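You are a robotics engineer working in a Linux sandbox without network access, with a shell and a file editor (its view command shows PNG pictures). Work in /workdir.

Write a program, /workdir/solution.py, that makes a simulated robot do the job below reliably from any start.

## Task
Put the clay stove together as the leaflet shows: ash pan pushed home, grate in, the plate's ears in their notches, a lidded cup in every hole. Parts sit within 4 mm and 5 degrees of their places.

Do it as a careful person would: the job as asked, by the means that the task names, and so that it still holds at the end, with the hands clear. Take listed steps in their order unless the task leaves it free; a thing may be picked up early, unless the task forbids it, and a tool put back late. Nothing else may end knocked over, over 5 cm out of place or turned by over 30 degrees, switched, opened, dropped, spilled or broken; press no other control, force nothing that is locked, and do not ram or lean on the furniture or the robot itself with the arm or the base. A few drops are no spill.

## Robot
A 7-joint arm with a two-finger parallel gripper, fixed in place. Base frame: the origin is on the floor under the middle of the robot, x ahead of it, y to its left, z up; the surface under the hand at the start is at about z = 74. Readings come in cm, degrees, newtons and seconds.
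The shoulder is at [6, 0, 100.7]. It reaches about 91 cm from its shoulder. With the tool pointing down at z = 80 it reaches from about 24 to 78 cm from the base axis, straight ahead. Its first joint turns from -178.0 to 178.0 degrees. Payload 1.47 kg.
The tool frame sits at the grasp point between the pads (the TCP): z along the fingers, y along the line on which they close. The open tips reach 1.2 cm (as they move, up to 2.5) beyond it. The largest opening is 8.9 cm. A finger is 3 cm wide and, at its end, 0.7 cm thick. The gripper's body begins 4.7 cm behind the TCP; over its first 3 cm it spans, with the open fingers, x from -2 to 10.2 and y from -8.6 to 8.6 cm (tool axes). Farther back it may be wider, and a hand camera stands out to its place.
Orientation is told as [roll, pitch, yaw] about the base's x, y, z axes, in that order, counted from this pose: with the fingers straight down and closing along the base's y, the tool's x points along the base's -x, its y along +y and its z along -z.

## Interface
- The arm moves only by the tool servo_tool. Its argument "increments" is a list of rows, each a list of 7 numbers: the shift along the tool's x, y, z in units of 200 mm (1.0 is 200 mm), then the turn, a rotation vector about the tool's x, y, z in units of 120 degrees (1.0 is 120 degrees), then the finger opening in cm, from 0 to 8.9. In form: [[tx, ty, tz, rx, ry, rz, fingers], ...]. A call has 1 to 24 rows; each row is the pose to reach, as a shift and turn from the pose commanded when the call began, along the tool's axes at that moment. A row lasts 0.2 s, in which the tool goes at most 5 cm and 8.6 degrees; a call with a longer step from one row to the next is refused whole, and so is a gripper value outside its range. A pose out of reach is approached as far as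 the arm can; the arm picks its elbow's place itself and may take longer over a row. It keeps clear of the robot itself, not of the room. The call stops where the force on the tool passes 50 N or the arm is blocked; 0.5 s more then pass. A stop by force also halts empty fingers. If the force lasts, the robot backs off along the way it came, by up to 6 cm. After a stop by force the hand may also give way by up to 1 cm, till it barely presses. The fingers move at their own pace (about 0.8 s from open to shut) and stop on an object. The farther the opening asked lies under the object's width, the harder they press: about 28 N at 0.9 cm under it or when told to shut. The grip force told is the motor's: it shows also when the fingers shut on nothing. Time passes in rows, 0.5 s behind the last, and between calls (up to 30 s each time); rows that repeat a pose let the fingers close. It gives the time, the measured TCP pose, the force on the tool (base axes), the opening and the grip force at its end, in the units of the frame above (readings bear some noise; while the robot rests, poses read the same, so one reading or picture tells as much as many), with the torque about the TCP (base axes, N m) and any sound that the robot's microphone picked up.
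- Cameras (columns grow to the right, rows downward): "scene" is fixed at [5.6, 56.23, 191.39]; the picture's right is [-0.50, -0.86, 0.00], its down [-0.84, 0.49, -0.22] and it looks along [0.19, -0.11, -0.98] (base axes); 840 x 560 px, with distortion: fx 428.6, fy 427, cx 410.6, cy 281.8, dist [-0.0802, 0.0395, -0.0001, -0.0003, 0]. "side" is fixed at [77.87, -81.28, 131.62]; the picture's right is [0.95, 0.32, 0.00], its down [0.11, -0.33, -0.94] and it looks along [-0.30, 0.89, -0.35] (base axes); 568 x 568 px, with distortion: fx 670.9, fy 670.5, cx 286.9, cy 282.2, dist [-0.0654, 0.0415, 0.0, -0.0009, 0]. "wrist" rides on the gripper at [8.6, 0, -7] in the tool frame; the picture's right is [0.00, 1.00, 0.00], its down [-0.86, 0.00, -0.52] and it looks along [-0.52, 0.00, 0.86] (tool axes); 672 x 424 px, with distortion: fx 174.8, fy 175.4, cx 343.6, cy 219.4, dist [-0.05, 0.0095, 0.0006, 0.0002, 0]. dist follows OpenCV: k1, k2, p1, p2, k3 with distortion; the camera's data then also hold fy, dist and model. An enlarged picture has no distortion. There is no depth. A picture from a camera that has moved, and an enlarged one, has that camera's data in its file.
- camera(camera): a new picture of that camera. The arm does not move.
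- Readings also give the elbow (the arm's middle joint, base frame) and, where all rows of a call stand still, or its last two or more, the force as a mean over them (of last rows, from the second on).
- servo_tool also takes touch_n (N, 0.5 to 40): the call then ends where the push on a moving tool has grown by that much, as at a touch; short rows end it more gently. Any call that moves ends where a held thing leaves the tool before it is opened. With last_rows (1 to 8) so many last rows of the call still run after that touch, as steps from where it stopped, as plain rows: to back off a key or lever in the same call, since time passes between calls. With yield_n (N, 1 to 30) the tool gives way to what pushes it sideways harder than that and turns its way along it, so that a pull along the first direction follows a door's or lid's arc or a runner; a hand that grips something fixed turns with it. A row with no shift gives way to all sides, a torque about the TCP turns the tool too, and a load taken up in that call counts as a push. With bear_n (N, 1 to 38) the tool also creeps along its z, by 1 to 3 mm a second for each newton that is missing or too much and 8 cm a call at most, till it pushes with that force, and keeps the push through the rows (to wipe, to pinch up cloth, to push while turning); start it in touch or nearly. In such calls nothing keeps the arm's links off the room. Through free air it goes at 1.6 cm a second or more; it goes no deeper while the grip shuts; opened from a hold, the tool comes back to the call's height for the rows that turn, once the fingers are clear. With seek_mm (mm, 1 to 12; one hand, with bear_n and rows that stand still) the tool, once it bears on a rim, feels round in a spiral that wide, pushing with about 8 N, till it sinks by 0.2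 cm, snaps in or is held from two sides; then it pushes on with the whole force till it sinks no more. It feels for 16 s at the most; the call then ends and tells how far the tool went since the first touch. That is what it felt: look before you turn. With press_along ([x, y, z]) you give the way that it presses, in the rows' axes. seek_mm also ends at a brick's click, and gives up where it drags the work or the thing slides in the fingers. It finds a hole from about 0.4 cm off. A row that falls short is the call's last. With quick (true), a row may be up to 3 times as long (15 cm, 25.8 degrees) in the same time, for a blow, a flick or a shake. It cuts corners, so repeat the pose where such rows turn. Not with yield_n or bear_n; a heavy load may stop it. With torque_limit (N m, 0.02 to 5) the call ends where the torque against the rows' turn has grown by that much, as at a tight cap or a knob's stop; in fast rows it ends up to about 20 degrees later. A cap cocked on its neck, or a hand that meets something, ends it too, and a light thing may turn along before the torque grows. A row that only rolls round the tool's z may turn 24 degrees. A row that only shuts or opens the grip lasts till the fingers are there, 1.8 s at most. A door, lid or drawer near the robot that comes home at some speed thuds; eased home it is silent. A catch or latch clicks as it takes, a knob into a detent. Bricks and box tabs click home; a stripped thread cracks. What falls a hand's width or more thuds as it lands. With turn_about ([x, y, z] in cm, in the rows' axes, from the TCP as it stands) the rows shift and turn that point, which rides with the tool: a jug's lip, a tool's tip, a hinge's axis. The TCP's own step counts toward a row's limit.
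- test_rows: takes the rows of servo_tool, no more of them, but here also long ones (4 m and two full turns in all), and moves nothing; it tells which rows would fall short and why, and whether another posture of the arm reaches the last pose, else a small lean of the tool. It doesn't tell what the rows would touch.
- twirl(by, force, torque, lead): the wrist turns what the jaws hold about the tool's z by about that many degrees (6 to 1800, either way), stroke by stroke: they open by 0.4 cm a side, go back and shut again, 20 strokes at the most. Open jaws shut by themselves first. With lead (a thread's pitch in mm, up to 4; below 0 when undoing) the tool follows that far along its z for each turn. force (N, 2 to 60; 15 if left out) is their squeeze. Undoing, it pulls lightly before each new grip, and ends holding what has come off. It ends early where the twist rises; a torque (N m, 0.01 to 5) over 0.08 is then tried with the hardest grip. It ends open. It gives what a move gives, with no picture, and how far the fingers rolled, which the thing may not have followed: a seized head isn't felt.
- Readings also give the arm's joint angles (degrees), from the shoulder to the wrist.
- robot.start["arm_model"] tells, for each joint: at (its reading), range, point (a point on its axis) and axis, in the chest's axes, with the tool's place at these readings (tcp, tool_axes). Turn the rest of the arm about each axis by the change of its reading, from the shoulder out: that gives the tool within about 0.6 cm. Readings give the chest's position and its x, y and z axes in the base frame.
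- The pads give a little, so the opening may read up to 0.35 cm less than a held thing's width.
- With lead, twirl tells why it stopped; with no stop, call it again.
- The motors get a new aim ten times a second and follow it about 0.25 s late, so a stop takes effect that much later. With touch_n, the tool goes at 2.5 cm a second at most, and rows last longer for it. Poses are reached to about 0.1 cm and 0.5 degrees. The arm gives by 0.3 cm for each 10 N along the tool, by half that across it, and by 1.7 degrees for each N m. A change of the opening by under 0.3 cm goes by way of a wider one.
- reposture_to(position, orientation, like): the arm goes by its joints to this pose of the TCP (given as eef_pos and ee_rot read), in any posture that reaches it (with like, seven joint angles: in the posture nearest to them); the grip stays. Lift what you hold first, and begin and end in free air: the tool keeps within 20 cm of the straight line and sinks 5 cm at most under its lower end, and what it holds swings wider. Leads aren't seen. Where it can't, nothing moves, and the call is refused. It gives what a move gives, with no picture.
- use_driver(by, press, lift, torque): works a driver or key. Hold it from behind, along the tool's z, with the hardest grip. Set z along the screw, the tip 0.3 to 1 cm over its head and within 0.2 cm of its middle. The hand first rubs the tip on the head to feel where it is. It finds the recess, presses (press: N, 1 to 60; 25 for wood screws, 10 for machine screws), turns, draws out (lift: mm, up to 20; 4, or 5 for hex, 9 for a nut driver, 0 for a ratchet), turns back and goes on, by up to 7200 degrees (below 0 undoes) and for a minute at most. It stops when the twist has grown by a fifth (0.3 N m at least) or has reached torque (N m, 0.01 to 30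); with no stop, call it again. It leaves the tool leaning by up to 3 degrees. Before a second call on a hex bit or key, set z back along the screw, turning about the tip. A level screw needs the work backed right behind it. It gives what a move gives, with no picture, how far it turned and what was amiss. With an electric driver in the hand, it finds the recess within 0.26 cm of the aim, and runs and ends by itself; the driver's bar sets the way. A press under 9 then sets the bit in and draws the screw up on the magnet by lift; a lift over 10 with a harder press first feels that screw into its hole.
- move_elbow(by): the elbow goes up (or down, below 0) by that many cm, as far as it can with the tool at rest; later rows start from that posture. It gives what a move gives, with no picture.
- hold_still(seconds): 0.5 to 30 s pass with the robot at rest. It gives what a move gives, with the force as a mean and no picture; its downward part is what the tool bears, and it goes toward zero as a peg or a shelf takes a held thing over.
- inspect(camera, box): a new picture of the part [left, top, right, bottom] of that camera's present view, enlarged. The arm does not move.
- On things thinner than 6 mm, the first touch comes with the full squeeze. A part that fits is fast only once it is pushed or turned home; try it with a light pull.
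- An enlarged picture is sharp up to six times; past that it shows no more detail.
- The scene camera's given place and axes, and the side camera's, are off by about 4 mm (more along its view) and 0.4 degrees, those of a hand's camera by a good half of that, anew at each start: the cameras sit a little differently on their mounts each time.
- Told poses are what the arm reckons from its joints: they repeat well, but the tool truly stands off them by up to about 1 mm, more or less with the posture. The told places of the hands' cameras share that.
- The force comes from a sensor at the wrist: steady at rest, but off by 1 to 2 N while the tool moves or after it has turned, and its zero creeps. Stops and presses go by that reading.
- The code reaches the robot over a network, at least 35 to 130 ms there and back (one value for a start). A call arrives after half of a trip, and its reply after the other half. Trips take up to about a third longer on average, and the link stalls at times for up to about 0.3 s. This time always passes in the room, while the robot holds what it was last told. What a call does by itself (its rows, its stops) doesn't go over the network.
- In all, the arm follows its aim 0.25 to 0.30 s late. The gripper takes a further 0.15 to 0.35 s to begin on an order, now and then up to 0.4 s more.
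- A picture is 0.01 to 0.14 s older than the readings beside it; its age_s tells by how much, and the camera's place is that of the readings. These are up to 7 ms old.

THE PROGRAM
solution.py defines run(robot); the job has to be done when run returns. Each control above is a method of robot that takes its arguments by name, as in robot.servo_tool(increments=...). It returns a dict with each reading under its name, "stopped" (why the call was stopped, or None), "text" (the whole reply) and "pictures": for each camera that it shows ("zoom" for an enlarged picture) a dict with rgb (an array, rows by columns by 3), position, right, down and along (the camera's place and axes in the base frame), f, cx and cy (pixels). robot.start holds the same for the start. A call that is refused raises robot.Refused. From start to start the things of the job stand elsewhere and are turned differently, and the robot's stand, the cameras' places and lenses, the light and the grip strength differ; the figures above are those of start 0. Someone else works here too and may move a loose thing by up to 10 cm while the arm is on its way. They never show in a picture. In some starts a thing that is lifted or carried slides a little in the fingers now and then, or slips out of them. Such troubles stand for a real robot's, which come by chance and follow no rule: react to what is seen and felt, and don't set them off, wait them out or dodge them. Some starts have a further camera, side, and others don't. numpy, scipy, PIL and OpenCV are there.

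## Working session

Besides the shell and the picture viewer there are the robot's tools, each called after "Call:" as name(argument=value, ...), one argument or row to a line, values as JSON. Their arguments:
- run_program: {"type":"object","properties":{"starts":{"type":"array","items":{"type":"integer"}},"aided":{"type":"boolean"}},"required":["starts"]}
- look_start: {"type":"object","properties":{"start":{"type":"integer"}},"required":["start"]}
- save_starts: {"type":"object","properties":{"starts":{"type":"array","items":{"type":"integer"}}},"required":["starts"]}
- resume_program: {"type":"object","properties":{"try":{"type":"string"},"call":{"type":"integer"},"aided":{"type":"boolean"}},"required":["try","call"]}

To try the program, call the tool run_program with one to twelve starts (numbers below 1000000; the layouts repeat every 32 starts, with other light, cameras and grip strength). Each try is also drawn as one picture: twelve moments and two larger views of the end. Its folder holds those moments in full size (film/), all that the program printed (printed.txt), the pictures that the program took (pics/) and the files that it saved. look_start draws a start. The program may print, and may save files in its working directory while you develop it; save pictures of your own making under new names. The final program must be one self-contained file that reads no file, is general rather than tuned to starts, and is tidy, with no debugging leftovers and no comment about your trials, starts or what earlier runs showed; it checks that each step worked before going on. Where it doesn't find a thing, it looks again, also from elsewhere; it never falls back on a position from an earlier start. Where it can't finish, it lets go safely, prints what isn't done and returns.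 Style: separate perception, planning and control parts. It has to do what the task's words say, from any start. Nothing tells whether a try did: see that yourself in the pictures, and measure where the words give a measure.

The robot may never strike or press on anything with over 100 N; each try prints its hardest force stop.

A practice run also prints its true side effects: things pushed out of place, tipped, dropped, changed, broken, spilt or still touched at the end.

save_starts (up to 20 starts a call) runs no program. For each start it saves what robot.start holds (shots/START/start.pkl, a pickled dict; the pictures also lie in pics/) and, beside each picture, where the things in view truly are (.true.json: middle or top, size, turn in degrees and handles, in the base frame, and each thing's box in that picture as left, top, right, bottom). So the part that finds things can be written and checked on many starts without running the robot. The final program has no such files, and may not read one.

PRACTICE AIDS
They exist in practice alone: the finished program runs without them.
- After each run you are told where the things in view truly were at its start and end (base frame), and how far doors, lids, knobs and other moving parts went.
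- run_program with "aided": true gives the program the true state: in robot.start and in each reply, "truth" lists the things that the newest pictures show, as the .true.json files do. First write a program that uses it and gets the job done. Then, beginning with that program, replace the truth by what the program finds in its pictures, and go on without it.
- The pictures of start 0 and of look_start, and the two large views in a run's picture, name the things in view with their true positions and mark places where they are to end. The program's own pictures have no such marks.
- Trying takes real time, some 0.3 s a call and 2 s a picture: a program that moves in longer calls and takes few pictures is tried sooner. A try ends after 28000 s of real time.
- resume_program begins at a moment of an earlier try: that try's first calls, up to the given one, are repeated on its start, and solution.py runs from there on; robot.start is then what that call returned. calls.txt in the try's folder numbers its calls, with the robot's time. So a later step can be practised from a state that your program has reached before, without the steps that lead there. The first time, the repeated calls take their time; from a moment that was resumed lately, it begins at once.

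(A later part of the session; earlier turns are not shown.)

```bash
cd /workdir; cat src/d_control.py
```

```text
# ======================================================================================
# Control
# ======================================================================================


def rotation_vector(pose):
    return Rotation.from_matrix(pose[:3, :3]).as_rotvec(degrees=True)


def paced(path, stride):
    """Rows along a path that gather speed, go at most `stride` and 7 degrees each, and ease off."""
    path = np.array(path)
    marks = np.cumsum([0] + [max(np.linalg.norm(step[:3, 3]) / stride,
                                 np.linalg.norm(rotation_vector(step)) / 7.0, 1e-4)
                             for step in inverse(path[:-1]) @ path[1:]])
    ramp = np.arange(1, np.ceil(marks[-1]) + 3)
    progress = np.cumsum(np.minimum(3, np.minimum(ramp, ramp[::-1])))
    stops = progress / progress[-1] * marks[-1]
    rows = np.tile(np.eye(4), (len(stops), 1, 1))
    rows[:, :3, :3] = Slerp(marks, Rotation.from_matrix(path[:, :3, :3]))(stops).as_matrix()
    rows[:, :3, 3] = np.stack([np.interp(stops, marks, axis) for axis in path[:, :3, 3].T], 1)
    return rows


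def offset(pose, other):
    """The shift and the turn that lead from one pose to another, in the first one's axes."""
    step = inverse(pose) @ other
    return step[:3, 3], rotation_vector(step)


def difference(pose, other):
    """How unlike two poses are; 5 degrees count as a centimetre."""
    shift, turn = offset(pose, other)
    return np.hypot(np.linalg.norm(shift), np.linalg.norm(turn) / 5)


class Arm:
    """Moves the tool and keeps the newest readings."""

    ROWS_PER_CALL = 22

    def __init__(self, robot):
        self.robot = robot
        self._take(robot.start)
        self.fingers = min(self.opening, WIDEST)
        self.settled = True

    def _take(self, reply):
        roll, pitch, yaw = reply["ee_rot"]
        self.pose = hand_pose(reply["eef_pos"], yaw - 180, pitch, roll)
        self.opening = reply["grip_width"]
        self.joints = reply["joint angles"]
        self.elbow = np.array(reply["elbow"])
        return reply.get("stopped")

    def _call(self, control, **arguments):
        self.settled = False
        try:
            return self._take(control(**arguments))
        except self.robot.Refused as refusal:
            raise Setback(f"the robot refused a move: {refusal}") from refusal

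    def _send(self, poses, **options):
        """Runs rows to these poses; gives why they were stopped, or None."""
        for first in range(0, len(poses), self.ROWS_PER_CALL):
            batch = poses[first:first + self.ROWS_PER_CALL]
            rows = [np.r_[shift / 20, turn / 120, self.fingers].tolist()
                    for shift, turn in (offset(self.pose, pose) for pose in batch)]
            stopped = self._call(self.robot.servo_tool, increments=rows, **options)
            if stopped or difference(batch[-1], self.pose) > 1.0:
                return stopped or "out of reach"
        return None

    def move(self, *path, stride=3.0):
        """Goes through free air along these poses."""
        stopped = self._send(paced([self.pose, *path], stride))
        if stopped:
            raise Setback("the arm did not arrive: " + stopped.partition(";")[0])

    def feel(self, goal, force=5.0, stride=0.5):
        """Goes slowly toward a pose till it meets this force; tells whether it was stopped."""
        return self._send(paced([self.pose, goal], stride), touch_n=force) is not None

    def grip(self, opening):
        """Sets the fingers and waits for them."""
        self.fingers = float(np.clip(opening, 0, WIDEST))
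        self._send([self.pose])

    def settle(self):
        """Waits till the hand has stopped swaying."""
        if not self.settled:
            self._call(self.robot.hold_still, seconds=0.5)
            self.settled = True

    def is_wound_up(self):
        """Whether the first and third joints have drifted against each other."""
        return abs(self.joints[2]) > 55

    def unwind(self):
        """Takes the posture with the elbow straight up; this needs free air all round."""
        like = [bearing(self.pose[:3, 3] - SHOULDER), 0, 0, self.joints[3], 0, *self.joints[5:]]
        heading, lean, roll = hand_angles(self.pose)
        self._call(self.robot.reposture_to, position=self.pose[:3, 3].tolist(),
                   orientation=[roll, lean, wrapped(heading + 180)], like=like)


class Handler:
    """Takes parts and puts them down, and looks and feels whether that worked."""

    def __init__(self, arm, eyes, world, planner):
        self.arm, self.eyes, self.world, self.planner = arm, eyes, world, planner
        self.load = None    # the part in the fingers
        self.grip = None    # how it is held
        self.hold = None    # its pose in the tool's frame

    # ---- Moving and looking ----

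    def _follow_route(self, goal):
        opening = self.grip.width if self.load else self.arm.fingers
        self.arm.move(*self.planner.route(self.arm.pose, goal, self.arm.joints[-1], opening, self.load, self.hold))

    def travel(self, goal):
        if self.load is None and self.arm.is_wound_up():
            self._follow_route(polar_pose(bearing(self.arm.pose[:3, 3] - SHOULDER), 44, TABLE_Z + 36))
            self.arm.unwind()
        self._follow_route(goal)
        self.check_load()

    def look_at(self, point, radius, height, twist=0.0, lean=0):
        """Goes to a lookout and gives a close view of what lies within a radius of a point."""
        self.arm.fingers = WIDEST
        self.travel(self.planner.lookout(point, height, twist, lean))
        return self.eyes.close_up(point + ring(radius, 0))

    def close_up(self, kind, pose):
        return self.eyes.close_up(moved(pose, kind.corners * [1.15, 1.15, 1] + np.sign(kind.corners) * [1, 1, 0]))

    def is_holding(self):
        return self.load is not None and self.arm.opening > self.arm.fingers + 0.6

    def check_load(self):
        if self.load and not self.is_holding():
            raise Setback(f"the {self.load.kind.name} slipped out")

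    def look_at_load(self):
        """Sees how the load lies in the fingers."""
        self.check_load()
        kind = self.load.kind
        view = self.close_up(kind, self.arm.pose @ self.hold)
        hold, share = measure_held(view, kind, self.arm.pose, self.hold)
        if share > 0.4:
            self.hold = hold

    # ---- Taking ----

    def pick(self, part, plan):
        """Takes a standing part with the tool pose that `plan(part)` gives for its present place."""
        kind = part.kind
        heading, lean, _ = hand_angles(self._hover(part, plan))
        for height in (3.6, 3.3):
            view = self.world.table_only(self.close_up(kind, part.pose))
            pose, share = measure([view], kind.edges, part.pose, STANDING, 0.7)
            if share < (0.6 if kind in SMALL_KINDS else 0.45):
                self._doubt(part)
            heading += wrapped(yaw_of(pose) - yaw_of(part.pose), kind.period or 1)
            part.pose, tool = pose, grip_pose(pose, kind.grip, heading, lean)
            self.arm.move(raised(tool, height), stride=2.0)
        self._grasp(part, kind.grip, tool)

    def _doubt(self, part):
        """A part does not look as it should: it has been moved just now, or it does not stand upright."""
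        expected = part.pose
        self.world.notice(self.eyes.wrist(), expected[:2, 3], 20)
        part.astray = apart(part.pose, expected) < 1.5
        raise Setback(f"the {part.kind.name} does not stand as expected")

    def move_aside(self, part):
        """Brings a standing part to a place where it is out of the way and easy to reach."""
        self.pick(part, self.planner.grip_for)
        self.set_down()

    def _hover(self, part, plan):
        """Brings the hand over a part, following it if it has been moved; gives the pose to grip it."""
        self.arm.fingers = part.kind.grip.opening
        for _ in range(4):
            tool, expected = plan(part), part.pose
            if tool is None:
                part.astray = self.planner.grip_for(part) is None
                raise Setback(f"the {part.kind.name} is hard to reach")
            self.travel(raised(tool, viewing_height(part.kind)))
            self.world.notice(self.eyes.wrist(), expected[:2, 3], 20)
            if part not in self.world.parts:
                break
            turn = wrapped(yaw_of(part.pose) - yaw_of(expected), part.kind.period or 1)
            if apart(part.pose, expected) < 2.0 and abs(turn) < 10:
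                return frame(part.pose[:3, 3], (0, 0, turn)) @ frame(-expected[:3, 3]) @ tool
        raise Setback(f"the {part.kind.name} is no longer where it was")

    def _grasp(self, part, grip, tool, slack=0.5):
        """Brings the fingers round a part and closes them; its width may be off by `slack`."""
        if self.arm.feel(tool, 6) and difference(self.arm.pose, tool) > 0.45:
            raise Setback(f"the fingers met something on the way to the {part.kind.name}")
        self.arm.grip(grip.width - slack - 0.8)
        if abs(self.arm.opening - grip.width) > slack:
            raise Setback(f"the fingers did not close on the {part.kind.name}")
        self.load, self.grip = part, replace(grip, width=round(self.arm.opening, 1))
        self.hold = squared(inverse(self.arm.pose) @ part.pose, grip)
        self._draw_clear()

    def _draw_clear(self):
        """Draws the load out from under the stove's rim and the plate's ears, if it lies there."""
        outward = unit((self.arm.pose[:3, 3] - self.world.stove[:3, 3]) * [1, 1, 0])
        way = self.planner.way_out(self.arm.pose, moved(self.hold, self.load.kind.corners), outward, self.load)
        if way.any() and self.arm.feel(frame(way + [0, 0, 0.2]) @ self.arm.pose, 12):
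            raise Setback(f"the {self.load.kind.name} is caught under the stove")

    # ---- Putting ----

    def _drift(self, bearer, goal):
        """Looks past the load at the part that is to bear it; gives the move that this part has made."""
        if bearer is None:
            return np.eye(4)
        view = self.eyes.close_up(moved(goal, ring(self.load.kind.radius + 2.5, 0.8)))
        view.hide_part(self.load.kind, self.arm.pose @ self.hold)
        for part in self.world.of(self.load.kind, seated=True):
            view.hide_part(part.kind, part.pose)
        pose, share = measure([view], bearer.kind.seated_edges, bearer.pose, SEATED, 0.4)
        return pose @ inverse(bearer.pose) if share > 0.5 else np.eye(4)

    def insert(self, goal, approach, bearer=None):
        """Carries the load to `approach` above a goal, lowers it till it rests there, and lets go.

        Gives the goal as it was last seen.
        """
        planned = self.planner.turned_for(self.load, self.hold, goal, self.arm.pose)
        self.travel(raised(planned @ inverse(self.hold), approach))
        for nudge in [(0, 0, 0), (0, 0, 0), *ring(0.25, 0, 4)]:
            self.look_at_load()
            goal = self._drift(bearer, planned) @ planned
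            release = frame(nudge) @ goal @ inverse(self.hold)
            self.arm.move(raised(release, approach))
            touched = (self.arm.feel(raised(release, 1.3), 4)
                       or self.arm.feel(raised(release, -0.8), 8, stride=0.18))
            self.check_load()
            if not touched:
                raise Setback(f"nothing bears the {self.load.kind.name}")
            if self.arm.pose[2, 3] - release[2, 3] < 0.35:
                self.let_go()
                return goal
            self.arm.move(raised(release, approach), stride=1.0)
        raise Setback(f"the {self.load.kind.name} did not go down")

    def set_down(self, release=None):
        """Puts the load on the table: with this tool pose, or else on a free place."""
        part = self.load
        part.pose = self.arm.pose @ self.hold
        if release is None:
            release = self.planner.set_down_pose(part, self.hold)
        self.travel(raised(release, CARRY_HEIGHT))
        if not self.arm.feel(raised(release, 0.8), 4):
            self.arm.feel(raised(release, -1.0), 3, stride=0.2)
        self.check_load()
        self.let_go()
        part.pose = upright(*moved(part.pose, (0, 0, 1))[:2], TABLE_Z, yaw_of(part.pose))
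        part.astray = False

    def let_go(self):
        """Opens the fingers and rises to where the part is in full view."""
        part, self.load = self.load, None
        part.pose = self.arm.pose @ self.hold
        self.arm.grip(self.grip.opening if tilt_of(part.pose) < 20 else WIDEST)
        self._rise(viewing_height(part.kind))

    def _rise(self, height):
        """Lifts the empty hand, after drawing it back if it lies under something."""
        tool = self.arm.pose
        tool = frame(self.planner.way_out(tool, hand_points(self.arm.fingers), -tool[:3, 2])) @ tool
        self.arm.move(tool, within_reach(raised(tool, height)), stride=2.0)

    def free_hand(self):
        """Sets down what the fingers still hold, or else opens them and lifts the hand."""
        if self.is_holding():
            self._draw_clear()
            self.set_down()
            return
        if self.load:
            self.world.parts.remove(self.load)
            self.load = None
        self.arm.grip(max(self.arm.fingers, self.arm.opening + 1.3))
        self._rise(np.clip(TABLE_Z + 20 - self.arm.pose[2, 3], 0, 7))

    # ---- Parts that have fallen ----

    def examine(self, part):
        """Looks at a stray part from three sides to see how it lies; tells whether it is there."""
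        kind, on_stove = part.kind, self.world.is_on_stove(part.pose)
        centre = moved(part.pose, kind.middle)
        views = [self.world.strays_only(self.look_at(centre, kind.radius + 5, 15, twist, -22), kind, on_stove)
                 for twist in (-110, 0, 110)]
        lowest = TABLE_Z + on_stove * (GRATE_Z if kind is GRATE else PLATE_Z)
        pose, share = fit_silhouette(views, kind, centre, (lowest, lowest + (5.5 if on_stove else 2.5)))
        part.pose = right_way_round(views, pose) if kind is CUP else pose
        if kind is not CUP and tilt_of(pose) < 35:
            pose, agreement = measure(views, kind.edges, pose, UNSETTLED, 0.8)
            if agreement > 0.45:
                part.pose, share = pose, 1.0
        return share > 0.75 and self.world.inside_table(moved(part.pose, kind.middle)) > -1

    def rescue(self, part):
        """Stands a stray part upright on the table, where it is easy to take."""
        if not self.examine(part):
            self.world.parts.remove(part)
            return
        stands = tilt_of(part.pose) < 2 and abs(part.pose[2, 3] - TABLE_Z) < 0.2
        if stands and part.tries < 2 and self.planner.grip_for(part) is not None:
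            part.pose, part.astray = upright(*part.pose[:2, 3], TABLE_Z, yaw_of(part.pose)), False
            return
        grip = stray_grip(part)
        tool, neighbour = self.planner.righting_grip(part, grip), self.planner.crowding(part)
        if tool is not None:
            self.arm.fingers = grip.opening
            self.travel(backed(tool, STANDOFF))
            self._grasp(part, grip, tool, slack=0.5 if grip is part.kind.grip else 4.5)
            self.set_down()
        elif neighbour is not None:
            self.move_aside(neighbour)
            self.rescue(part)
        else:
            raise Setback(f"the {part.kind.name} lies where the hand cannot take it")
```

```bash
cd /workdir; cat src/c_planning.py
```

```text
# ======================================================================================
# Planning
# ======================================================================================

ARM_FOLDED, ARM_STRETCHED = 15.0, 64.0     # the range of the wrist's distance from the shoulder
LEANS = (0, 10, -10, 20, 30, 38)
HEADING_STEP = 15
CARRY_HEIGHT = 5.5     # clears every part that lies on the table
CLASH = 100            # the cost of a pose in which the hand may touch something
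RIGHTING_LEANS = (-35, -28, -20, -10, 0, 10, 20, 30, 40, 50, 58)
STANDOFF = 9.0         # from this far the fingers go straight at a stray part
ELBOW_ROOM = 13.0      # the free space that a stray part may need round it
DOOR_LEAN = -5         # keeps the palm off the stove's rim while the pan goes in


def twist_of(tool):
    """How far the hand is turned from the middle of its last joint's range."""
    return wrapped(yaw_of(tool) - bearing(tool[:3, 3] - SHOULDER))


def wrist_distance(tool):
    """The distance from the shoulder to the wrist's centre, which lies beside the tool's axis."""
    behind = tool[:3, 3] - 24.7 * tool[:3, 2] - SHOULDER
    along = behind @ tool[:3, 2]
    return np.hypot(along, np.linalg.norm(behind - along * tool[:3, 2]) - 7.6)


def within_reach(tool, margin=0.0):
    """A tool pose, shifted toward the shoulder or away from it if the arm would not get there."""
    outward = unit((tool[:3, 3] - SHOULDER) * [1, 1, 0])
    for _ in range(4):
        distance = wrist_distance(tool)
        tool = frame(outward * (np.clip(distance, ARM_FOLDED + margin, ARM_STRETCHED - margin) - distance)) @ tool
    return tool


def strain(tool):
    """How awkward a pose is for the arm; infinite where it is out of reach."""
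    distance, twist = wrist_distance(tool), abs(twist_of(tool))
    outward = tool[:2, 2] @ unit(tool[:2, 3] - SHOULDER[:2])
    if not ARM_FOLDED < distance < ARM_STRETCHED or outward > 0.7:     # the wrist would come near the table
        return np.inf
    return ((max(distance - 58, 22 - distance, 0) / 2.5) ** 2
            + (twist / 120) ** 2 + (max(twist - 130, 0) / 25) ** 2)


def grip_pose(pose, grip, heading, lean):
    """The tool pose that grips an upright part; leaning pads take it near their lowest corner."""
    sine = np.sin(np.radians(lean))
    contact = np.clip(1.7 * sine, -0.9, 0.9)
    point = moved(pose, grip.point) + [0, 0, (1.5 - abs(contact)) * abs(sine)]
    return hand_pose(point, heading, lean) @ frame((contact, 0, -tip_depth(grip.width)))


def squared(hold, grip):
    """A part's pose in the tool's frame once the pads have centred it and squared it to their faces."""
    axis, point = hold[:3, 2], moved(hold, grip.point)
    turn = np.degrees(np.cross(axis, unit(axis * [1, 0, 1])))
    return frame(point * [1, 0, 1], turn) @ frame(-point) @ hold


def righting_lean(kind, hold):
    """The lean that sets a held part down most nearly upright, with the hand off the table; and its tilt then."""
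    leans = np.arange(-50, 76)
    up = np.array([np.sin(np.radians(leans)), 0 * leans, -np.cos(np.radians(leans))])
    hand = np.vstack([box_points(box, 20) for box in [PALM_BOX] + UPPER_HAND_BOXES])
    gaps = (hand @ up).min(0) - (moved(hold, kind.corners) @ up).min(0)
    tilts = np.where(gaps > 0.8, np.degrees(np.arccos(np.clip(hold[:3, 2] @ up, -1, 1))), 360)
    return leans[tilts.argmin()], tilts.min()


def stray_grip(part):
    """How to hold a stray part: as usual if it is about upright, else across its widest rim."""
    if tilt_of(part.pose) < 35 or part.kind not in SMALL_KINDS:
        return part.kind.grip
    point = moved(part.pose, part.kind.middle)
    point[2] = max(point[2] - 1.4, moved(part.pose, part.kind.corners)[:, 2].min() + 0.25)
    return Grip(tuple(moved(inverse(part.pose), point)), 2 * part.kind.radius, CUP.grip.opening)


def viewing_height(kind):
    """How far above its grip the wrist camera sees the whole of a part."""
    return 3 + 0.7 * kind.radius


def polar_pose(direction, distance, z, twist=0.0, lean=0.0, roll=0.0):
    """A tool pose told by its direction and distance from the shoulder."""
    position = moved(upright(*SHOULDER[:2], 0, direction), (distance, 0, z))
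    return hand_pose(position, direction + twist, lean, roll)


class Planner:
    """Chooses grips, routes and free places among the things of a world."""

    def __init__(self, world):
        self.world = world

    def _columns(self, without):
        """The obstacles as upright columns: (x, y, top, bottom, radius)."""
        parts = [part for part in self.world.parts if part is not without]
        if self.world.stove is not None:
            parts.append(Part(STOVE, self.world.stove))
        columns = [(*moved(part.pose, (x, y, top)), part.pose[2, 3] + bottom, radius)
                   for part in parts for x, y, radius, bottom, top in part.kind.columns]
        columns += [(*moved(raised(part.pose, 4), part.kind.middle), TABLE_Z, part.kind.radius)
                    for part in parts if part.astray]
        return np.reshape(columns, (-1, 5))

    def _gaps(self, points, without):
        """How far each point lies beside, above and below each obstacle."""
        columns = self._columns(without)
        beside = np.linalg.norm(points[:, None, :2] - columns[:, :2], axis=2) - columns[:, 4]
        above, below = points[:, 2:] - columns[:, 2], columns[:, 3] - points[:, 2:]
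        if self.world.leaflet is None:
            return beside, above, below
        x, y, z = moved(inverse(self.world.leaflet), points).T
        half_width, depth, height = LEAFLET_CORNERS.max(0)
        return (np.c_[beside, np.max([abs(x) - half_width, -y, y - depth], axis=0) - 2.0],
                np.c_[above, z - height * np.clip((y + 2.0) / depth, 0, 1.1)], np.c_[below, -z])

    def clearance(self, points, without=None, beneath=False):
        """How far a body of these points lies from the nearest obstacle that reaches up to it.

        Unless it may lie `beneath` an obstacle, the way up from it has to be free as well.
        """
        beside, above, below = self._gaps(points, without)
        gaps = np.maximum(beside, np.maximum(above, below) if beneath else above)
        return gaps[:, above.min(0) < 0.25].min(initial=np.inf)

    def _cost(self, tool, part, opening=None, beneath=False):
        """How awkward and cramped a pose is in which the hand takes or leaves a part."""
        cost = max(strain(tool), strain(raised(tool, viewing_height(part.kind))))
        if np.isfinite(cost):
            gap = self.clearance(moved(tool, hand_points(opening or part.kind.grip.opening)), part, beneath)
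            cost += 4 * max(1.8 - gap, 0) ** 2 + (CLASH if gap < 0.2 else 0)
        return cost

    def _options(self, part, pose, lean):
        """The (cost, heading in the part's frame, tool pose) of each free way to grip a part at a pose."""
        turns = (-90, 90) if part.kind is PAN else range(0, 360, HEADING_STEP)
        tools = [grip_pose(pose, part.kind.grip, yaw_of(pose) + turn, lean) for turn in turns]
        options = [(self._cost(tool, part), turn, tool) for turn, tool in zip(turns, tools)]
        return [option for option in options if option[0] < CLASH]

    def grip_for(self, part, goal=None):
        """The best tool pose to take a part, and to bring it to a goal; None if one grip won't do."""
        best, least = None, np.inf
        for lean in LEANS:
            if abs(lean) / 8 < least:
                picks = self._options(part, part.pose, lean)
                pairs = zip(picks, picks) if goal is None else product(picks, self._options(part, goal, lean))
                for pick, put in pairs:
                    cost = pick[0] + put[0] + abs(lean) / 8 + abs(twist_of(pick[2]) - twist_of(put[2])) / 360
                    if cost < least and (pick[1] - put[1]) % (part.kind.period or HEADING_STEP) == 0:
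                        best, least = pick[2], cost
        return best

    def door_grip(self, pan):
        """The tool pose to take the pan for the door, with the camera over its handle; or None."""
        tool = grip_pose(pan.pose, PAN.grip, yaw_of(pan.pose) - 90, DOOR_LEAN)
        return tool if self._cost(tool, pan) < CLASH else None

    def righting_grip(self, part, grip):
        """The tool pose to take a stray part, leaning so that it can then be turned upright; or None."""
        def cost(tool):
            effort = (self._cost(tool, part, grip.opening, beneath=True)
                      + self._cost(backed(tool, STANDOFF), part, grip.opening))
            if effort >= CLASH:
                return np.inf
            hold = inverse(tool) @ part.pose
            return (effort + 150 * hold[1, 2] ** 2 + (righting_lean(part.kind, hold)[1] / 15) ** 2
                    + abs(hand_angles(tool)[1]) / 20)

        if part.kind is PAN:
            headings = yaw_of(part.pose) + np.array([-90, 90])
        else:
            headings = bearing(part.pose[:3, 2]) + np.arange(0, 360, HEADING_STEP)
        leans = RIGHTING_LEANS if part.kind in SMALL_KINDS else LEANS
        tool = min((grip_pose(part.pose, grip, *angles) for angles in product(headings, leans)), key=cost)
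        return tool if np.isfinite(cost(tool)) else None

    def crowding(self, stray):
        """The standing part that hems in a stray part most, or None."""
        def gap(part):
            return np.linalg.norm(moved(part.pose, part.kind.corners) - stray.pose[:3, 3], axis=1).min()

        return min((part for part in self.world.standing() if gap(part) < ELBOW_ROOM - 2), key=gap, default=None)

    def turned_for(self, part, hold, goal, tool):
        """Of the turns in which a held part fits its goal, the one that the hand gets to most easily."""
        def cost(pose):
            release = pose @ inverse(hold)
            return self._cost(release, part) + abs(twist_of(release) - twist_of(tool)) / 360

        yaws = range(0, 360, part.kind.period or HEADING_STEP)
        return min((goal @ upright(0, 0, 0, yaw) for yaw in yaws), key=cost)

    def _doorway_gap(self, points):
        """How far points lie from the strip before the door that the pan and the hand need."""
        x, y, _ = moved(inverse(self.world.stove), points).T
        return np.max([abs(x) - 7, -33 - y, y + 7], axis=0)

    def in_doorway(self):
        return [part for part in self.world.standing() if part.kind is not PAN
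                and self._doorway_gap(moved(part.pose, part.kind.corners)).min() < 0]

    def _free_points(self, part):
        """Points of the table, best first, at which a part is out of the way and easy to reach."""
        def distance(centre):
            return np.linalg.norm(points[:, :2] - centre[:2], axis=1)

        points = level_grid((*part.pose[:2, 3], TABLE_Z), 60, 2.0).reshape(-1, 3)
        gaps = [self._gaps(points, part)[0].min(1) - 2.8, self._doorway_gap(points) - 1,
                distance(self.world.stove[:, 3]) - STOVE_RADIUS - 7, self.world.inside_table(points) - 5]
        gaps += [distance(other.pose[:, 3]) - ELBOW_ROOM
                 for other in self.world.parts if other.astray and other is not part]
        spare = 6 if part.astray else 0
        cost = (distance(part.pose[:, 3]) + 30 * np.maximum(part.kind.radius + spare - np.min(gaps, axis=0), 0)
                + 5 * np.maximum(abs(distance(SHOULDER) - 47) - 15 + spare, 0))
        return points[np.argsort(cost)]

    def set_down_pose(self, part, hold):
        """The tool pose that sets a held part, as upright as can be, on a free place of the table."""
        lean, tilt = righting_lean(part.kind, hold)
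        choices = []
        for point in self._free_points(part)[:200]:
            for twist in (-90, 90) if abs(lean) > max(LEANS) + 5 else (0, -45, 45, -90, 90):
                tool = hand_pose((0, 0, 0), bearing(point - SHOULDER) + twist, lean)
                bottom = (*moved(tool @ hold, part.kind.middle)[:2], moved(tool @ hold, part.kind.corners)[:, 2].min())
                tool = frame(point - bottom) @ tool
                choices.append((self._cost(tool, part, WIDEST if tilt > 20 else None), tool))
            if min(cost for cost, _ in choices) < 5:
                break
        return min(choices, key=lambda choice: choice[0])[1]

    def lookout(self, point, height, twist=0.0, lean=0):
        """A tool pose from which the wrist camera looks at a point, if it can with this lean."""
        heading = bearing(point - SHOULDER) + twist
        tools = []
        for more, shift in product((0, 10, -10, 20, 30, 45), (0, -4)):
            tool = hand_pose(point, heading, lean + more) @ frame((shift, 0, -height))
            tool = raised(tool, max(self._safe_height(moved(tool, hand_points(WIDEST)), None), 0))
            tools.append((strain(tool) + abs(more) / 12 + abs(shift) / 3, tool))
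        return within_reach(min(tools, key=lambda choice: choice[0])[1], 1.0)

    def route(self, start, goal, last_joint, opening, load=None, hold=None):
        """Poses from start to goal: round the shoulder, and up and down as the obstacles demand."""
        def polar(tool, near_twist):
            offset = tool[:3, 3] - SHOULDER
            twist = near_twist + wrapped(twist_of(tool) - near_twist)
            return np.array([bearing(offset), np.hypot(*offset[:2]), z, twist, *hand_angles(tool)[1:]])

        z = min(start[2, 3], goal[2, 3])
        first, last = polar(start, -last_joint), polar(goal, 0.0)
        count = 2 + int(np.linalg.norm((last - first) * [0.7, 0.7, 0, 0.17, 0.3, 0.3]))
        level = [polar_pose(*values) for values in np.linspace(first, last, count)]
        level[1:-1] = [within_reach(tool, 2.0) for tool in level[1:-1]]
        body = hand_points(opening) if load is None else np.r_[hand_points(opening), moved(hold, load.kind.corners)]
        heights = np.array([self._safe_height(moved(tool, body), load) for tool in level])
        heights[[0, -1]] = np.maximum(heights[[0, -1]], [start[2, 3] - z, goal[2, 3] - z])
        heights = np.minimum(np.maximum.accumulate(heights), np.maximum.accumulate(heights[::-1])[::-1])
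        heights = (heights - 1.5 * abs(np.arange(count) - np.arange(count)[:, None])).max(1)
        return [within_reach(raised(tool, height)) for tool, height in zip(level, heights)] + [goal]

    def way_out(self, tool, body, direction, without=None):
        """The shift along a direction after which nothing overhangs a body that rides with the tool."""
        for length in np.arange(0, 15, 0.5):
            beside, _, below = self._gaps(moved(tool, body) + length * direction, without)
            if not ((beside < 0.5) & (below > 1.0)).any():
                break
        return length * direction

    def _safe_height(self, points, without):
        """How far these points have to be lifted to pass over everything near them."""
        beside, above, _ = self._gaps(points, without)
        return max(TABLE_Z + CARRY_HEIGHT - points[:, 2].min(), 2.0 - above[beside < 2.5].min(initial=np.inf))
```

```bash
cd /workdir; cat src/b_perception.py
```

```text
# ======================================================================================
# Perception
# ======================================================================================


def told_place(picture):
    """The pose of a picture's camera, as the robot tells it."""
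    pose = frame(picture["position"])
    pose[:3, :3] = np.stack([picture[axis] for axis in ("right", "down", "along")], 1)
    return pose


class Lens:
    """A camera's optics."""

    def __init__(self, picture):
        self.focal = np.array([picture["f"], picture.get("fy", picture["f"])])
        self.centre = np.array([picture["cx"], picture["cy"]])
        self.distortion = picture.get("dist", np.zeros(5))
        self.size = np.array(picture["rgb"].shape[1::-1])

    def pixels(self, points):
        """Where points given in the camera's own frame lie in the picture."""
        k1, k2, p1, p2, k3 = self.distortion
        depth = np.maximum(points[..., 2], 0.01)
        x, y = points[..., 0] / depth, points[..., 1] / depth
        r2 = x * x + y * y
        gain = 1 + r2 * (k1 + r2 * (k2 + r2 * k3))
        bent = np.stack([x * gain + 2 * p1 * x * y + p2 * (r2 + 2 * x * x),
                         y * gain + p1 * (r2 + 2 * y * y) + 2 * p2 * x * y], -1)
        bent /= np.maximum(1, np.abs(bent).max(-1, keepdims=True) / 10)
        return bent * self.focal + self.centre


def hues(rgb):
    """The redness, yellowness and brightness of colours."""
    return np.log(np.maximum(rgb, 1)) @ np.float32([[1, 0, 0], [-1, 1, 1], [0, -1, 0]])


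class View(Lens):
    """A picture, its camera's pose, and which of its pixels nothing known hides."""

    def __init__(self, picture, pose):
        super().__init__(picture)
        self.pose = pose
        self.image = cv2.GaussianBlur(np.asarray(picture["rgb"], np.float32), (0, 0), 0.8) + 8
        self.colour = hues(self.image)
        self.clear = np.ones(self.size[::-1], np.uint8)

    def project(self, points):
        return self.pixels(moved(inverse(self.pose), points))

    def covered_by(self, points):
        """The pixels that the convex body spanned by these points covers."""
        corners = cv2.convexHull(self.project(points).round().astype(np.int32))
        return cv2.fillConvexPoly(np.zeros_like(self.clear), corners, 1) > 0

    def hide(self, points):
        self.clear[self.covered_by(points)] = 0

    def hide_part(self, kind, pose):
        for solid in kind.solids:
            self.hide(moved(pose, solid + 0.3 * unit(solid - solid.mean(0))))

    def read(self, image, pixels):
        """An image's values at these pixels; 0 outside it."""
        index = pixels.round().astype(int)
        inside = ((index >= 0) & (index < self.size)).all(-1)
        index[~inside] = 0
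        values = image[index[..., 1], index[..., 0]]
        values[~inside] = 0
        return values

    @cached_property
    def material(self):
        """The material that each pixel shows, judged against the colour of the table's wood."""
        red, yellow, _ = cv2.split(self.colour)
        woody = (red > 0.04) & (red < 0.34) & (yellow > 0.18) & (yellow > red - 0.04) & (self.clear > 0)
        wood = np.median(self.colour[woody] if woody.any() else self.colour.reshape(-1, 3), axis=0)
        red, yellow, bright = cv2.split(self.colour - wood)
        return np.select([red > 0.13, (bright < -0.5) & (yellow < -0.1), red + yellow < -0.27],
                         [CLAY, BLACK, GREY], WOOD).astype(np.uint8)

    def materials(self, points):
        """The material that shows at each point; 0 where it is out of sight."""
        return self.read(self.material * self.clear, self.project(points))


# ---- Finding things by their colours ----


def colour_match(view, colours, places):
    """How well a view agrees with a thing at each place (x, y, z, yaw), from 0 to 1."""
    yaws = np.radians(places[:, 3:])
    cos, sin = np.cos(yaws), np.sin(yaws)
    total = np.zeros(len(places))
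    for points, wanted in colours:
        x, y, z = points.T
        seen = view.materials(places[:, None, :3]
                              + np.stack([cos * x - sin * y, sin * x + cos * y, z + 0 * cos], -1))
        total += ((seen & wanted) > 0).sum(1) / np.maximum((seen > 0).sum(1), 0.6 * len(points))
    return total / len(colours)


def best_place(view, kind, place, step):
    """Refines a place: the middle of the places around it that match best."""
    for scale in (1.0, 0.4):
        shifts = np.linspace(-step, step, 7) * scale
        turns = np.linspace(-9, 9, 7) * scale if kind.period else [0]
        places = place + np.insert(lattice(shifts, shifts, turns), 2, 0, axis=1)
        scores = colour_match(view, kind.colours, places)
        place = places[scores > scores.max() - 0.01].mean(0)
    return place, scores.max()


def spot(view, kind, centre, reach, least=0.84):
    """The poses, best first, at which a view shows things of a kind within reach of a point."""
    step = 0.8 if kind in SMALL_KINDS else 1.5
    points = level_grid((*centre[:2], TABLE_Z), reach, step).reshape(-1, 3)
    sight = view.pose[:3, 3] - points
    points = points[(sight[:, 2] > 0.52 * np.linalg.norm(sight, axis=1))]
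    nearest, wanted = min(((point, wanted) for group, wanted in kind.colours for point in group),
                          key=lambda sample: np.hypot(*sample[0][:2]))
    around = view.materials(points[:, None] + ring(np.hypot(*nearest[:2]), nearest[2], 6))
    points = points[(around & wanted).any(1)]
    if kind is LEAFLET:
        points = points[(view.materials(points[:, None] + ring(1.5, 0, 6)) == WOOD).any(1)]
    if not len(points):
        return []
    batches = [np.c_[points, np.full(len(points), yaw)] for yaw in np.arange(0, kind.period or 1, 10)]
    places = np.vstack(batches)
    scores = np.concatenate([colour_match(view, kind.colours, batch) for batch in batches])
    found = []
    for _ in range(3 * kind.count + 3):
        if scores.max() < least - 0.2:
            break
        seed = places[scores.argmax()]
        scores[np.linalg.norm(places[:, :2] - seed[:2], axis=1) < 3.5] = 0
        found.append(best_place(view, kind, seed, step))
    poses = []
    for place, score in sorted(found, key=lambda find: -find[1]):
        if score >= least and all(apart(upright(*place), pose) > 4 for pose in poses):
            poses.append(upright(*place))
    if kind in SMALL_KINDS:
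        poses = [pose for pose in poses if is_lid_coloured(view, pose) == (kind is LID)]
    return poses[:kind.count]


def is_lid_coloured(view, pose):
    """Lids are of a paler and yellower clay than cups."""
    def colour(points, material):
        colours = view.read(view.colour, view.project(points))
        shown = view.materials(points) == material
        return np.median(colours[shown] if shown.any() else colours, axis=0)

    inside, outside = colour(moved(pose, ring(1.5, 1.5, 24)), CLAY), colour(moved(pose, ring(3.9, 1.0, 24)), WOOD)
    return (inside - outside) @ [0, 1, 0.4] > -0.16


def wood_around(view, pose):
    """Points of the bare wooden surface on which a thing stands."""
    points = level_grid(pose[:3, 3], 110, 1.0)
    labels = ndimage.label(ndimage.binary_opening(view.materials(points) == WOOD, np.ones((3, 3))))[0]
    near = labels[(labels > 0) & (np.linalg.norm(points - pose[:3, 3], axis=2) < 24)]
    return points[np.isin(labels, near)]


def patches(view, kind, centre, reach):
    """The middles, largest first, of patches that may be parts of a kind lying at a centre's height."""
    step = 0.3
    points = level_grid(centre, reach, step)
    labels, count = ndimage.label(ndimage.binary_opening(view.materials(points) & kind.material, np.ones((4, 4))))
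    sizes = np.bincount(labels.ravel()) * (step / kind.radius) ** 2
    return [points[labels == label].mean(0) for label in np.argsort(-sizes) if label and 0.4 < sizes[label] < 7]


# ---- Finding how a fallen part lies ----


def fit_silhouette(views, kind, centre, heights):
    """The pose near a point that best explains a part's silhouettes, and the share of them it explains.

    The part's lowest point lies between the two `heights`.
    """
    step, slack = kind.radius / 25, 2 + kind.radius / 3
    points = level_grid(centre, 2 * kind.radius + slack, step)
    votes = [np.where(seen & kind.material, 1.0, -1.0 * (seen > 0))
             for seen in (view.materials(points) for view in views)]
    corners, middle = kind.corners, kind.middle

    def pose_for(values):
        x, y, bottom, tilt, direction, yaw = values
        pose = upright(x, y, 0, direction) @ frame(turn=(0, tilt, 0)) @ upright(0, 0, 0, yaw - direction)
        pose = pose @ frame(-middle)
        return raised(pose, bottom - moved(pose, corners)[:, 2].min())

    def votes_under(pose):
        for view, vote in zip(views, votes):
            eye, shadow = view.pose[:3, 3], np.zeros(vote.shape, np.uint8)
            for solid in kind.solids:
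                rays = moved(pose, solid) - eye
                cells = (eye + rays * (centre[2] - eye[2]) / rays[:, 2:] - points[0, 0]) / step
                cv2.fillConvexPoly(shadow, cv2.convexHull(np.int32(cells[:, 1::-1].round())), 1)
            yield vote[shadow > 0]

    bounds = [(centre[0] - slack, centre[0] + slack), (centre[1] - slack, centre[1] + slack), heights]
    fits = [differential_evolution(lambda values: -sum(vote.sum() for vote in votes_under(pose_for(values))),
                                   bounds + [tilts, (0, 400), (0, kind.period)],
                                   popsize=10, maxiter=50, tol=0.003, polish=False, seed=0)
            for tilts in ([(0, 60), (60, 120), (120, 180)] if kind in SMALL_KINDS else [(0, 15), (0, 50)])]
    pose = pose_for(min(fits, key=lambda fit: fit.fun).x)
    under = np.concatenate(list(votes_under(pose)))
    return pose, (under > 0).sum() / max((under != 0).sum(), 0.35 * len(under), 1)


def right_way_round(views, pose):
    """A cup has nearly the same silhouettes either way up; whether its mouth shows decides."""
    flipped = pose @ frame(CUP.middle, (180, 0, 0)) @ frame(-CUP.middle)
    mouth_up, mouth_down = sorted((pose, flipped), key=tilt_of)
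    if tilt_of(mouth_up) > 50:
        return pose
    mouth_up = measure(views, CUP_EDGES, mouth_up, UNSETTLED)[0]
    return mouth_up if measure(views, MOUTH_EDGES, mouth_up, [0.03] * 6, 0.15)[1] > 0.5 else mouth_down


# ---- Measuring poses by their edges ----


def fall_along(profiles):
    return ndimage.correlate1d(profiles, [0.25, 0.4, 0.35, 0, -0.35, -0.4, -0.25], axis=1)


def steepest_near(profiles, peaks):
    """For each profile of colours: where the change that shows at its peak is steepest."""
    rows = np.arange(len(peaks))
    fall = fall_along(profiles)[rows[:, None], peaks[:, None] + np.arange(-5, 6)]
    slope = np.einsum("nsc,nc->ns", fall, fall[:, 5])
    best = 1 + slope[:, 1:-1].argmax(1)
    before, top, after = (slope[rows, best + k] for k in (-1, 0, 1))
    return peaks + best - 5 + np.clip(0.5 * (before - after) / (before - 2 * top + after - 1e-6), -0.5, 0.5)


def find_edges(view, edges, pose, reach):
    """Seeks the edges of a part at `pose`, in the camera's frame, up to `reach` to either side.

    Gives the points whose edge was found, the normals of the planes through the camera in which
    these edges lie, and the number of points that ought to be in sight.
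    """
    points, tangents = moved(pose, edges["point"]), edges["tangent"] @ pose[:3, :3].T
    outward = np.cross(tangents, pose[:3, 2])
    facing = -(outward * unit(points)).sum(1)
    across = unit(np.cross(tangents, points))
    across *= np.sign((across * outward).sum(1))[:, None]
    ends = points[:, None] + across[:, None] * np.array([-0.1, 0, 0.1])[:, None]
    shown = (((edges["side"] == ALWAYS) | (edges["side"] * facing > 0.03))
             & view.read(view.clear, view.pixels(ends)).all(1))
    if not shown.any():
        return np.zeros((0, 3)), np.zeros((0, 3)), 0
    edges, points, tangents, across = edges[shown], points[shown], tangents[shown], across[shown]

    step = np.maximum(reach / 12, 0.7 * points[:, 2] / view.focal[0])
    offsets = step[:, None] * np.arange(-20, 21)
    profile, clear = 0, True
    for along in (-0.08, -0.04, 0, 0.04, 0.08):
        pixels = view.pixels((points + along * tangents)[:, None] + offsets[..., None] * across[:, None])
        profile = profile + cv2.remap(view.image, pixels.astype(np.float32), None, cv2.INTER_LINEAR) / 5
        clear = clear & (view.read(view.clear, pixels) > 0)
    strength = np.einsum("nsc,nkc->nsk", fall_along(hues(profile)), edges["cue"]).max(2)
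    is_peak = ((strength >= ndimage.maximum_filter1d(strength, 3, axis=1)) & (strength > 0.06)
               & ndimage.minimum_filter1d(clear, 7, axis=1) & (np.abs(offsets) <= reach + 1.5 * step[:, None]))
    rows = np.flatnonzero(is_peak.any(1))
    peaks = np.where(is_peak, strength / (1 + 0.5 * (offsets / reach) ** 2), 0)[rows].argmax(1)
    offset = offsets[rows, 0] + step[rows] * steepest_near(profile[rows], peaks)
    seen = points[rows] + offset[:, None] * across[rows]
    return edges["point"][rows], unit(np.cross(seen, tangents[rows])), len(edges)


def fit_edges(views, edges, poses_for, spread, reach):
    """Finds the numbers for which the edges, at `poses_for(numbers)`, agree best with the views.

    `poses_for` gives a pose in each camera's frame; `spread` is the likely size of each number.
    Gives the numbers and the share of the edge points in sight that agree with them.
    """
    spread = np.array(spread, float)
    scaled = np.zeros(len(spread))

    def misses(values):
        return np.concatenate([(moved(pose, points) * normals).sum(1)
                               for pose, (points, normals, _) in zip(poses_for(values * spread), found)])

    def residuals(values):
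        miss = misses(values)
        return np.r_[miss / np.sqrt(1 + (3 * miss / reach) ** 2) / 0.06, values]

    for reach in np.geomspace(reach, 0.12, 4):
        found = [find_edges(view, edges, pose, reach) for view, pose in zip(views, poses_for(scaled * spread))]
        scaled = least_squares(residuals, scaled, method="lm", xtol=1e-4, ftol=1e-4).x
    in_sight = max(sum(count for _, _, count in found), 20)
    return scaled * spread, (np.abs(misses(scaled)) < 0.07).sum() / in_sight


STANDING = (1.0, 1.0, 0.01, 0.05, 0.05, 5.0)
SEATED = (0.2, 0.2, 0.01, 0.05, 0.05, 1.5)
SLIDING = (0.4, 0.6, 0.1, 1.5, 0.05, 2.0)
UNSETTLED = (0.5, 0.5, 0.3, 4.0, 4.0, 3.0)


def measure(views, edges, guess, spread=STANDING, reach=0.5, pivot=None):
    """The pose of a part near `guess`, and the share of its edges that bear it out.

    `spread` is the likely shift and turn in the axes of `pivot`, or else of the part.
    """
    pivot = guess if pivot is None else pivot
    befores, after = [inverse(view.pose) @ pivot for view in views], inverse(pivot) @ guess
    change, share = fit_edges(views, edges, lambda v: [before @ frame(v[:3], v[3:]) @ after for before in befores],
                              spread, reach)
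    return pivot @ frame(change[:3], change[3:]) @ after, share


def measure_empty_stove(view, guess):
    """The stove's pose in a view from above; its dark ash chamber tells where the door is."""
    centre = measure([view], RIM_EDGES, guess, reach=1.0)[0][:3, 3]
    places = np.array([[*centre, yaw] for yaw in range(0, 360, 2)])
    scores = ndimage.uniform_filter1d(colour_match(view, CHAMBER_COLOURS, places), 9, mode="wrap")
    return measure([view], STOVE.edges, upright(*places[scores.argmax()]))


def calibrate(views, stove):
    """From several wrist views of the stove: the camera's correction, the stove's pose, the agreement."""
    def poses_for(v):
        return [inverse(view.pose @ frame(v[:3], v[3:6])) @ stove @ upright(v[6], v[7], 0, v[8])
                for view in views]

    v, share = fit_edges(views, STOVE.edges, poses_for, [0.2, 0.2, 0.25, 0.25, 0.25, 0.25, 1, 1, 3], 0.7)
    return frame(v[:3], v[3:6]), stove @ upright(v[6], v[7], 0, v[8]), share


def measure_held(view, kind, tool, hold):
    """The pose of a held part in the tool's frame; between the pads it can slide and swing."""
    pads = tool @ frame((0, 0, tip_depth(kind.grip.width) - 0.7))
    spread = (0.3, 0.05, 0.3, 0.5, 4.0, 0.5 if kind is PAN else 3.0)
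    fits = []
    for swing, sink, slide in product((0, -10, 10), (0, 0.7), (0, -0.7, 0.7)):
        guess = pads @ frame((slide, 0, sink), (0, swing, 0)) @ inverse(pads) @ tool @ hold
        fits.append(measure([view], kind.edges, guess, spread, 0.5, pads))
        if fits[-1][1] > 0.6:
            break
    pose, share = max(fits, key=lambda fit: fit[1])
    return inverse(tool) @ pose, share


class Eyes:
    """Takes pictures with the scene camera and the wrist camera."""

    def __init__(self, robot, arm):
        self.robot, self.arm = robot, arm
        wrist = self._picture("wrist")
        self.wrist_lens = Lens(wrist)
        self.mount = inverse(arm.pose) @ told_place(wrist)
        self.scene_place = told_place(self._picture("scene"))

    def correct(self, mount_error, scene_offset):
        """Takes in how far off the wrist camera is mounted, and how far off the scene camera sees things."""
        self.mount = self.mount @ mount_error
        self.scene_place = frame(scene_offset) @ self.scene_place

    def _picture(self, camera):
        return self.robot.camera(camera=camera)["pictures"][camera]

    def _without_hand(self, picture):
        view = View(picture, self.arm.pose @ self.mount)
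        for box in finger_boxes(self.arm.opening) + [PALM_BOX]:
            view.hide(moved(self.arm.pose, box_points(box, 3.0, margin=0.08)))
        return view

    def scene(self):
        view = View(self._picture("scene"), self.scene_place)
        joints = [SHOULDER - [0, 0, 20], SHOULDER, self.arm.elbow, *moved(self.arm.pose, [(0, 0, -25), (2, 0, -5)])]
        for ends in zip(joints, joints[1:]):
            view.hide(np.vstack([end + ring(11, z) for end in ends for z in (-7, 7)]))
        return view

    def wrist(self):
        self.arm.settle()
        return self._without_hand(self._picture("wrist"))

    def close_up(self, points):
        """An enlarged wrist picture that takes in these points."""
        self.arm.settle()
        lens = self.wrist_lens
        pixels = lens.pixels(moved(inverse(self.arm.pose @ self.mount), points))
        low = np.clip(pixels.min(0) - 12, 0, lens.size - 60)
        high = np.clip(pixels.max(0) + 12, low + 59, lens.size - 1)
        reply = self.robot.inspect(camera="wrist", box=[int(v) for v in (*low, *high)])
        return self._without_hand(reply["pictures"]["zoom"])


class World:
    """What is known of the table and of the things on it."""

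    def __init__(self, centre):
        self.centre = centre
        self.stove = None
        self.leaflet = None
        self.table = np.zeros((0, 2), np.float32)
        self.parts = []

    def of(self, kind, seated=None):
        return [part for part in self.parts if part.kind is kind and seated in (None, part.seated)]

    def standing(self):
        """The parts that stand upright on the table."""
        return [part for part in self.parts if not (part.seated or part.astray)]

    def lacks(self, kind):
        return len(self.of(kind)) < kind.count

    def is_complete(self):
        return not (self.stove is None or self.leaflet is None or any(map(self.lacks, LOOSE_KINDS)))

    def inside_table(self, points):
        """How far each point lies from the table's nearest edge; below 0 beyond it."""
        sides = unit(np.roll(self.table, -1, axis=0) - self.table)
        offsets = points[..., None, :2] - self.table
        return (sides[:, 0] * offsets[..., 1] - sides[:, 1] * offsets[..., 0]).min(-1)

    def survey(self, view):
        """Takes in a wide view: the stove, the leaflet, the table and the loose parts."""
        if self.stove is None:
            self.stove = next(iter(spot(view, STOVE, self.centre, 95)), None)
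        if self.stove is None:
            return
        if self.leaflet is None:
            self.leaflet = next(iter(spot(view, LEAFLET, self.stove[:2, 3], 60)), None)
        outline = np.r_[self.table, wood_around(view, self.stove)[:, :2]].astype(np.float32)
        if len(outline) > 2:
            self.table = cv2.convexHull(outline)[:, 0]
            self.notice(view, self.stove[:2, 3], 85)

    def is_on_stove(self, pose):
        return pose[2, 3] > TABLE_Z + 4 and apart(pose, self.stove) < STOVE_RADIUS

    def _stove_body(self):
        return moved(self.stove, lathed((STOVE_RADIUS + 0.4, STOVE_HEIGHT), (9.2, 0)))

    def table_only(self, view):
        """Leaves out of a view what the stove and the leaflet cover."""
        view.hide(self._stove_body())
        if self.leaflet is not None:
            view.hide(moved(self.leaflet, on_leaflet(np.linspace(-21, 21, 9), np.linspace(0, 29.7, 7))))
        return view

    def _hide_dark_clay(self, view):
        """Leaves out of a view the clay that is no yellower than the stove's; lids stay."""
        rim = moved(self.stove, ring(11.2, STOVE_HEIGHT, 60))
        rim, yellow = rim[view.materials(rim) == CLAY], view.colour[..., 1]
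        if len(rim):
            dark = yellow < np.median(view.read(yellow, view.project(rim))) + 0.085
            view.clear[(view.material == CLAY) & dark] = 0

    def strays_only(self, view, kind, on_stove):
        """Leaves out of a view the known things that could be taken for a stray part, or hide one."""
        if not on_stove:
            self.table_only(view)
        elif kind is LID:
            self._hide_dark_clay(view)
        elif kind is CUP:
            plate = view.covered_by(moved(self.stove, lathed((10.3, STOVE_HEIGHT))))
            view.clear[view.covered_by(self._stove_body()) & ~plate] = 0
        for part in self.parts:
            if not part.astray and (part.kind is kind or not (on_stove and part.seated)):
                view.hide_part(part.kind, part.pose)
        return view

    def follow_stove(self, view):
        """Sees whether the stove has been moved, and with it all that sits in it."""
        before = self.stove
        fits = [measure([view], STOVE.seated_edges, before)]
        if fits[0][1] < 0.5:
            fits += [measure([view], STOVE.seated_edges, upright(*pose[:3, 3], yaw_of(before) + turn), reach=1.0)
                     for pose in spot(view, STOVE, before[:2, 3], 14, least=0.75) for turn in range(-30, 31, 6)]
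        pose, share = max(fits, key=lambda fit: fit[1])
        if share > 0.5 and apart(pose, before) > 0.4:
            self.stove = pose
            for part in self.parts:
                if part.seated:
                    part.pose = pose @ inverse(before) @ part.pose

    def notice(self, view, centre, reach):
        """Brings the loose parts within reach of a point up to date."""
        self.table_only(view)
        for part in self.standing():
            if (view.materials(moved(part.pose, part.kind.colours[0][0])) == WOOD).mean() > 0.6:
                self.parts.remove(part)
        for kind in LOOSE_KINDS:
            if len(self.of(kind, seated=True)) < kind.count:
                for pose in spot(view, kind, centre, reach):
                    if self.inside_table(moved(pose, kind.middle)) > -1:
                        self._enter(kind, pose)

    def _enter(self, kind, pose):
        """Notes a part that is seen to stand at a pose, in place of what was thought to be there."""
        near = [part for part in self.parts if not part.seated and not self.is_on_stove(part.pose)
                and apart(part.pose, pose) < (14 if part.kind is kind and kind.count == 1 else 3.5)]
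        known = next((part for part in near if part.kind is kind), None)
        if any(part.astray for part in near) or not (known or kind in SMALL_KINDS or self.lacks(kind)):
            return
        known = known or Part(kind, pose)
        known.pose = pose
        self.parts = [part for part in self.parts if part not in near] + [known]

    def shift(self, offset):
        """Moves all that is known by a level offset."""
        self.table = (self.table + offset[:2]).astype(np.float32)
        for pose in [self.stove, self.leaflet] + [part.pose for part in self.parts]:
            if pose is not None:
                pose[:2, 3] += offset[:2]
```

```bash
cd /workdir; ls runs | tail -8; cat dev/t_plate.py; cat dev/sum.py; cat dev/lg.sh; cat dev/ed.py
```

```text
019_start2
019_start3
019_start4
019_start6
019_start7
020_start2
020_start4
020_start7
exec(open('dev/lib.py').read().split("if __name__")[0])
for r in sys.argv[1:]:
    R=load(r); st=[e for e in R['rec'] if e['kind']=='stove' and e['edges'] is not None and 'args' not in e][0]; S=[o for o in st['truth'] if o['name']=='clay stove'][0]; c=np.array(S['centre'][:2])
    print(r,'stove err',st['pose'][:2,3]-c, round(wrapped(yaw_of(st['pose'])-S['yaw']),1)); last=None; out=[]
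    for e in R['rec']:
        if e['kind']=='mould plate' and e['pose'][2,3]>80:
            t=[o for o in e['truth'] if o['name']=='mould plate'][0]
            out.append('z%.0f m%s%+.1f t%s'%(e['pose'][2,3],e['pose'][:2,3]-st['pose'][:2,3],wrapped(yaw_of(e['pose'])-yaw_of(st['pose']),180),t['centre'][:2]-c))
    print('   ',' | '.join(out).replace('  ',' '))
import sys,glob,re,numpy as np
for pat in sys.argv[1:]:
  for d in sorted(glob.glob(f'/workdir/runs/{pat}*')):
    try: L=open(d+'/log.txt').read().split('\n')
    except Exception as e: print(d,e); continue
    print('==',d.split('/')[-1],[l for l in L if 'END real' in l])
    last=[]
    for i,l in enumerate(L):
        l=re.sub(' +',' ',l).replace('the arm did not arrive: ','').replace('; the commanded pose is now the measured one','')
        if 'SETBACK' in l:
            last.append(re.sub(r'[\d]','',l))
            if len(last)>2 and len(set(last[-3:]))==1: continue
        if 'SILHOUETTE' in l or 'DROPPING' in l or 'SETBACK' in l or 'REFUSED' in l or 'Error' in l: print('  ',l[:150])
        if 'CHANGED' in l:
            m=re.search(r'\[([-\d.]+), ([-\d.]+), ([-\d.]+)\] yaw (\S+) tilt (\S+)',l)
            if 'stove' in l or (m and m[5]!='None' and float(m[5])>3): print('  ',l[:150])
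    bad=[];n=0;worst={}
    for l in L:
        m=re.search(r'FINAL (.*?) \[(.*?)\] (\S+) (\S+)',l)
        if not m: continue
        name=m[1]; p=np.array(m[2].split(),float)+[0,0,74]; tilt=float(m[4]) if m[4]!='None' else 0; yaw=float(m[3])
        H=[(6.8*np.cos(a),6.8*np.sin(a)) for a in np.radians(np.arange(30,360,60))]
        G={'ash pan':[(0,-5.5,76.2)],'fire grate':[(0,0,80.7)],'mould plate':[(0,0,85.9)],'clay cake cup':[(*h,85.1) for h in H],'clay cup lid':[(*h,87.4) for h in H]}.get(name)
        if not G: continue
        n+=1; e=min(np.linalg.norm(p-g) for g in G)
        worst[name[-5:]]=max(worst.get(name[-5:],0),round(float(e),2))
        if e>0.4 or tilt>1 or (name in('ash pan','mould plate') and abs((yaw+90)%180-90)>1): bad.append('%s %.2f t%d y%d'%(name[-5:],e,tilt,yaw))
    print("   final",n,len(bad),bad[:3],list(worst.values()))
#!/bin/bash
# lg.sh run from to
awk -v a=$2 -v b=$3 '{n=substr($1,2)+0; if(n>=a&&n<=b)print}' /workdir/runs/$1*/log.txt | grep -v 'FINAL\| miss ' | sed 's/  */ /g; s/STOP stopped in/STOP/; s/the force on the tool changed by as much as was asked.*/touch/; s/, /,/g' | cut -c1-${4:-170}
def sub(f,a,b):
    f='/workdir/src/'+{'A':'a_model','B':'b_perception','C':'c_planning','D':'d_control','E':'e_job'}[f]+'.py' if len(f)==1 else f
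    s=open(f).read(); assert s.count(a)==1,(f,s.count(a),a); open(f,'w').write(s.replace(a,b))
def span(f,a,b,new):
    """replace from marker a up to (not including) marker b (None: end)"""
    f='/workdir/src/'+{'A':'a_model','B':'b_perception','C':'c_planning','D':'d_control','E':'e_job'}[f]+'.py' if len(f)==1 else f
    s=open(f).read(); assert s.count(a)==1,(f,s.count(a),a); i=s.index(a); j=len(s) if b is None else s.index(b,i+1); open(f,'w').write(s[:i]+new+s[j:])
```

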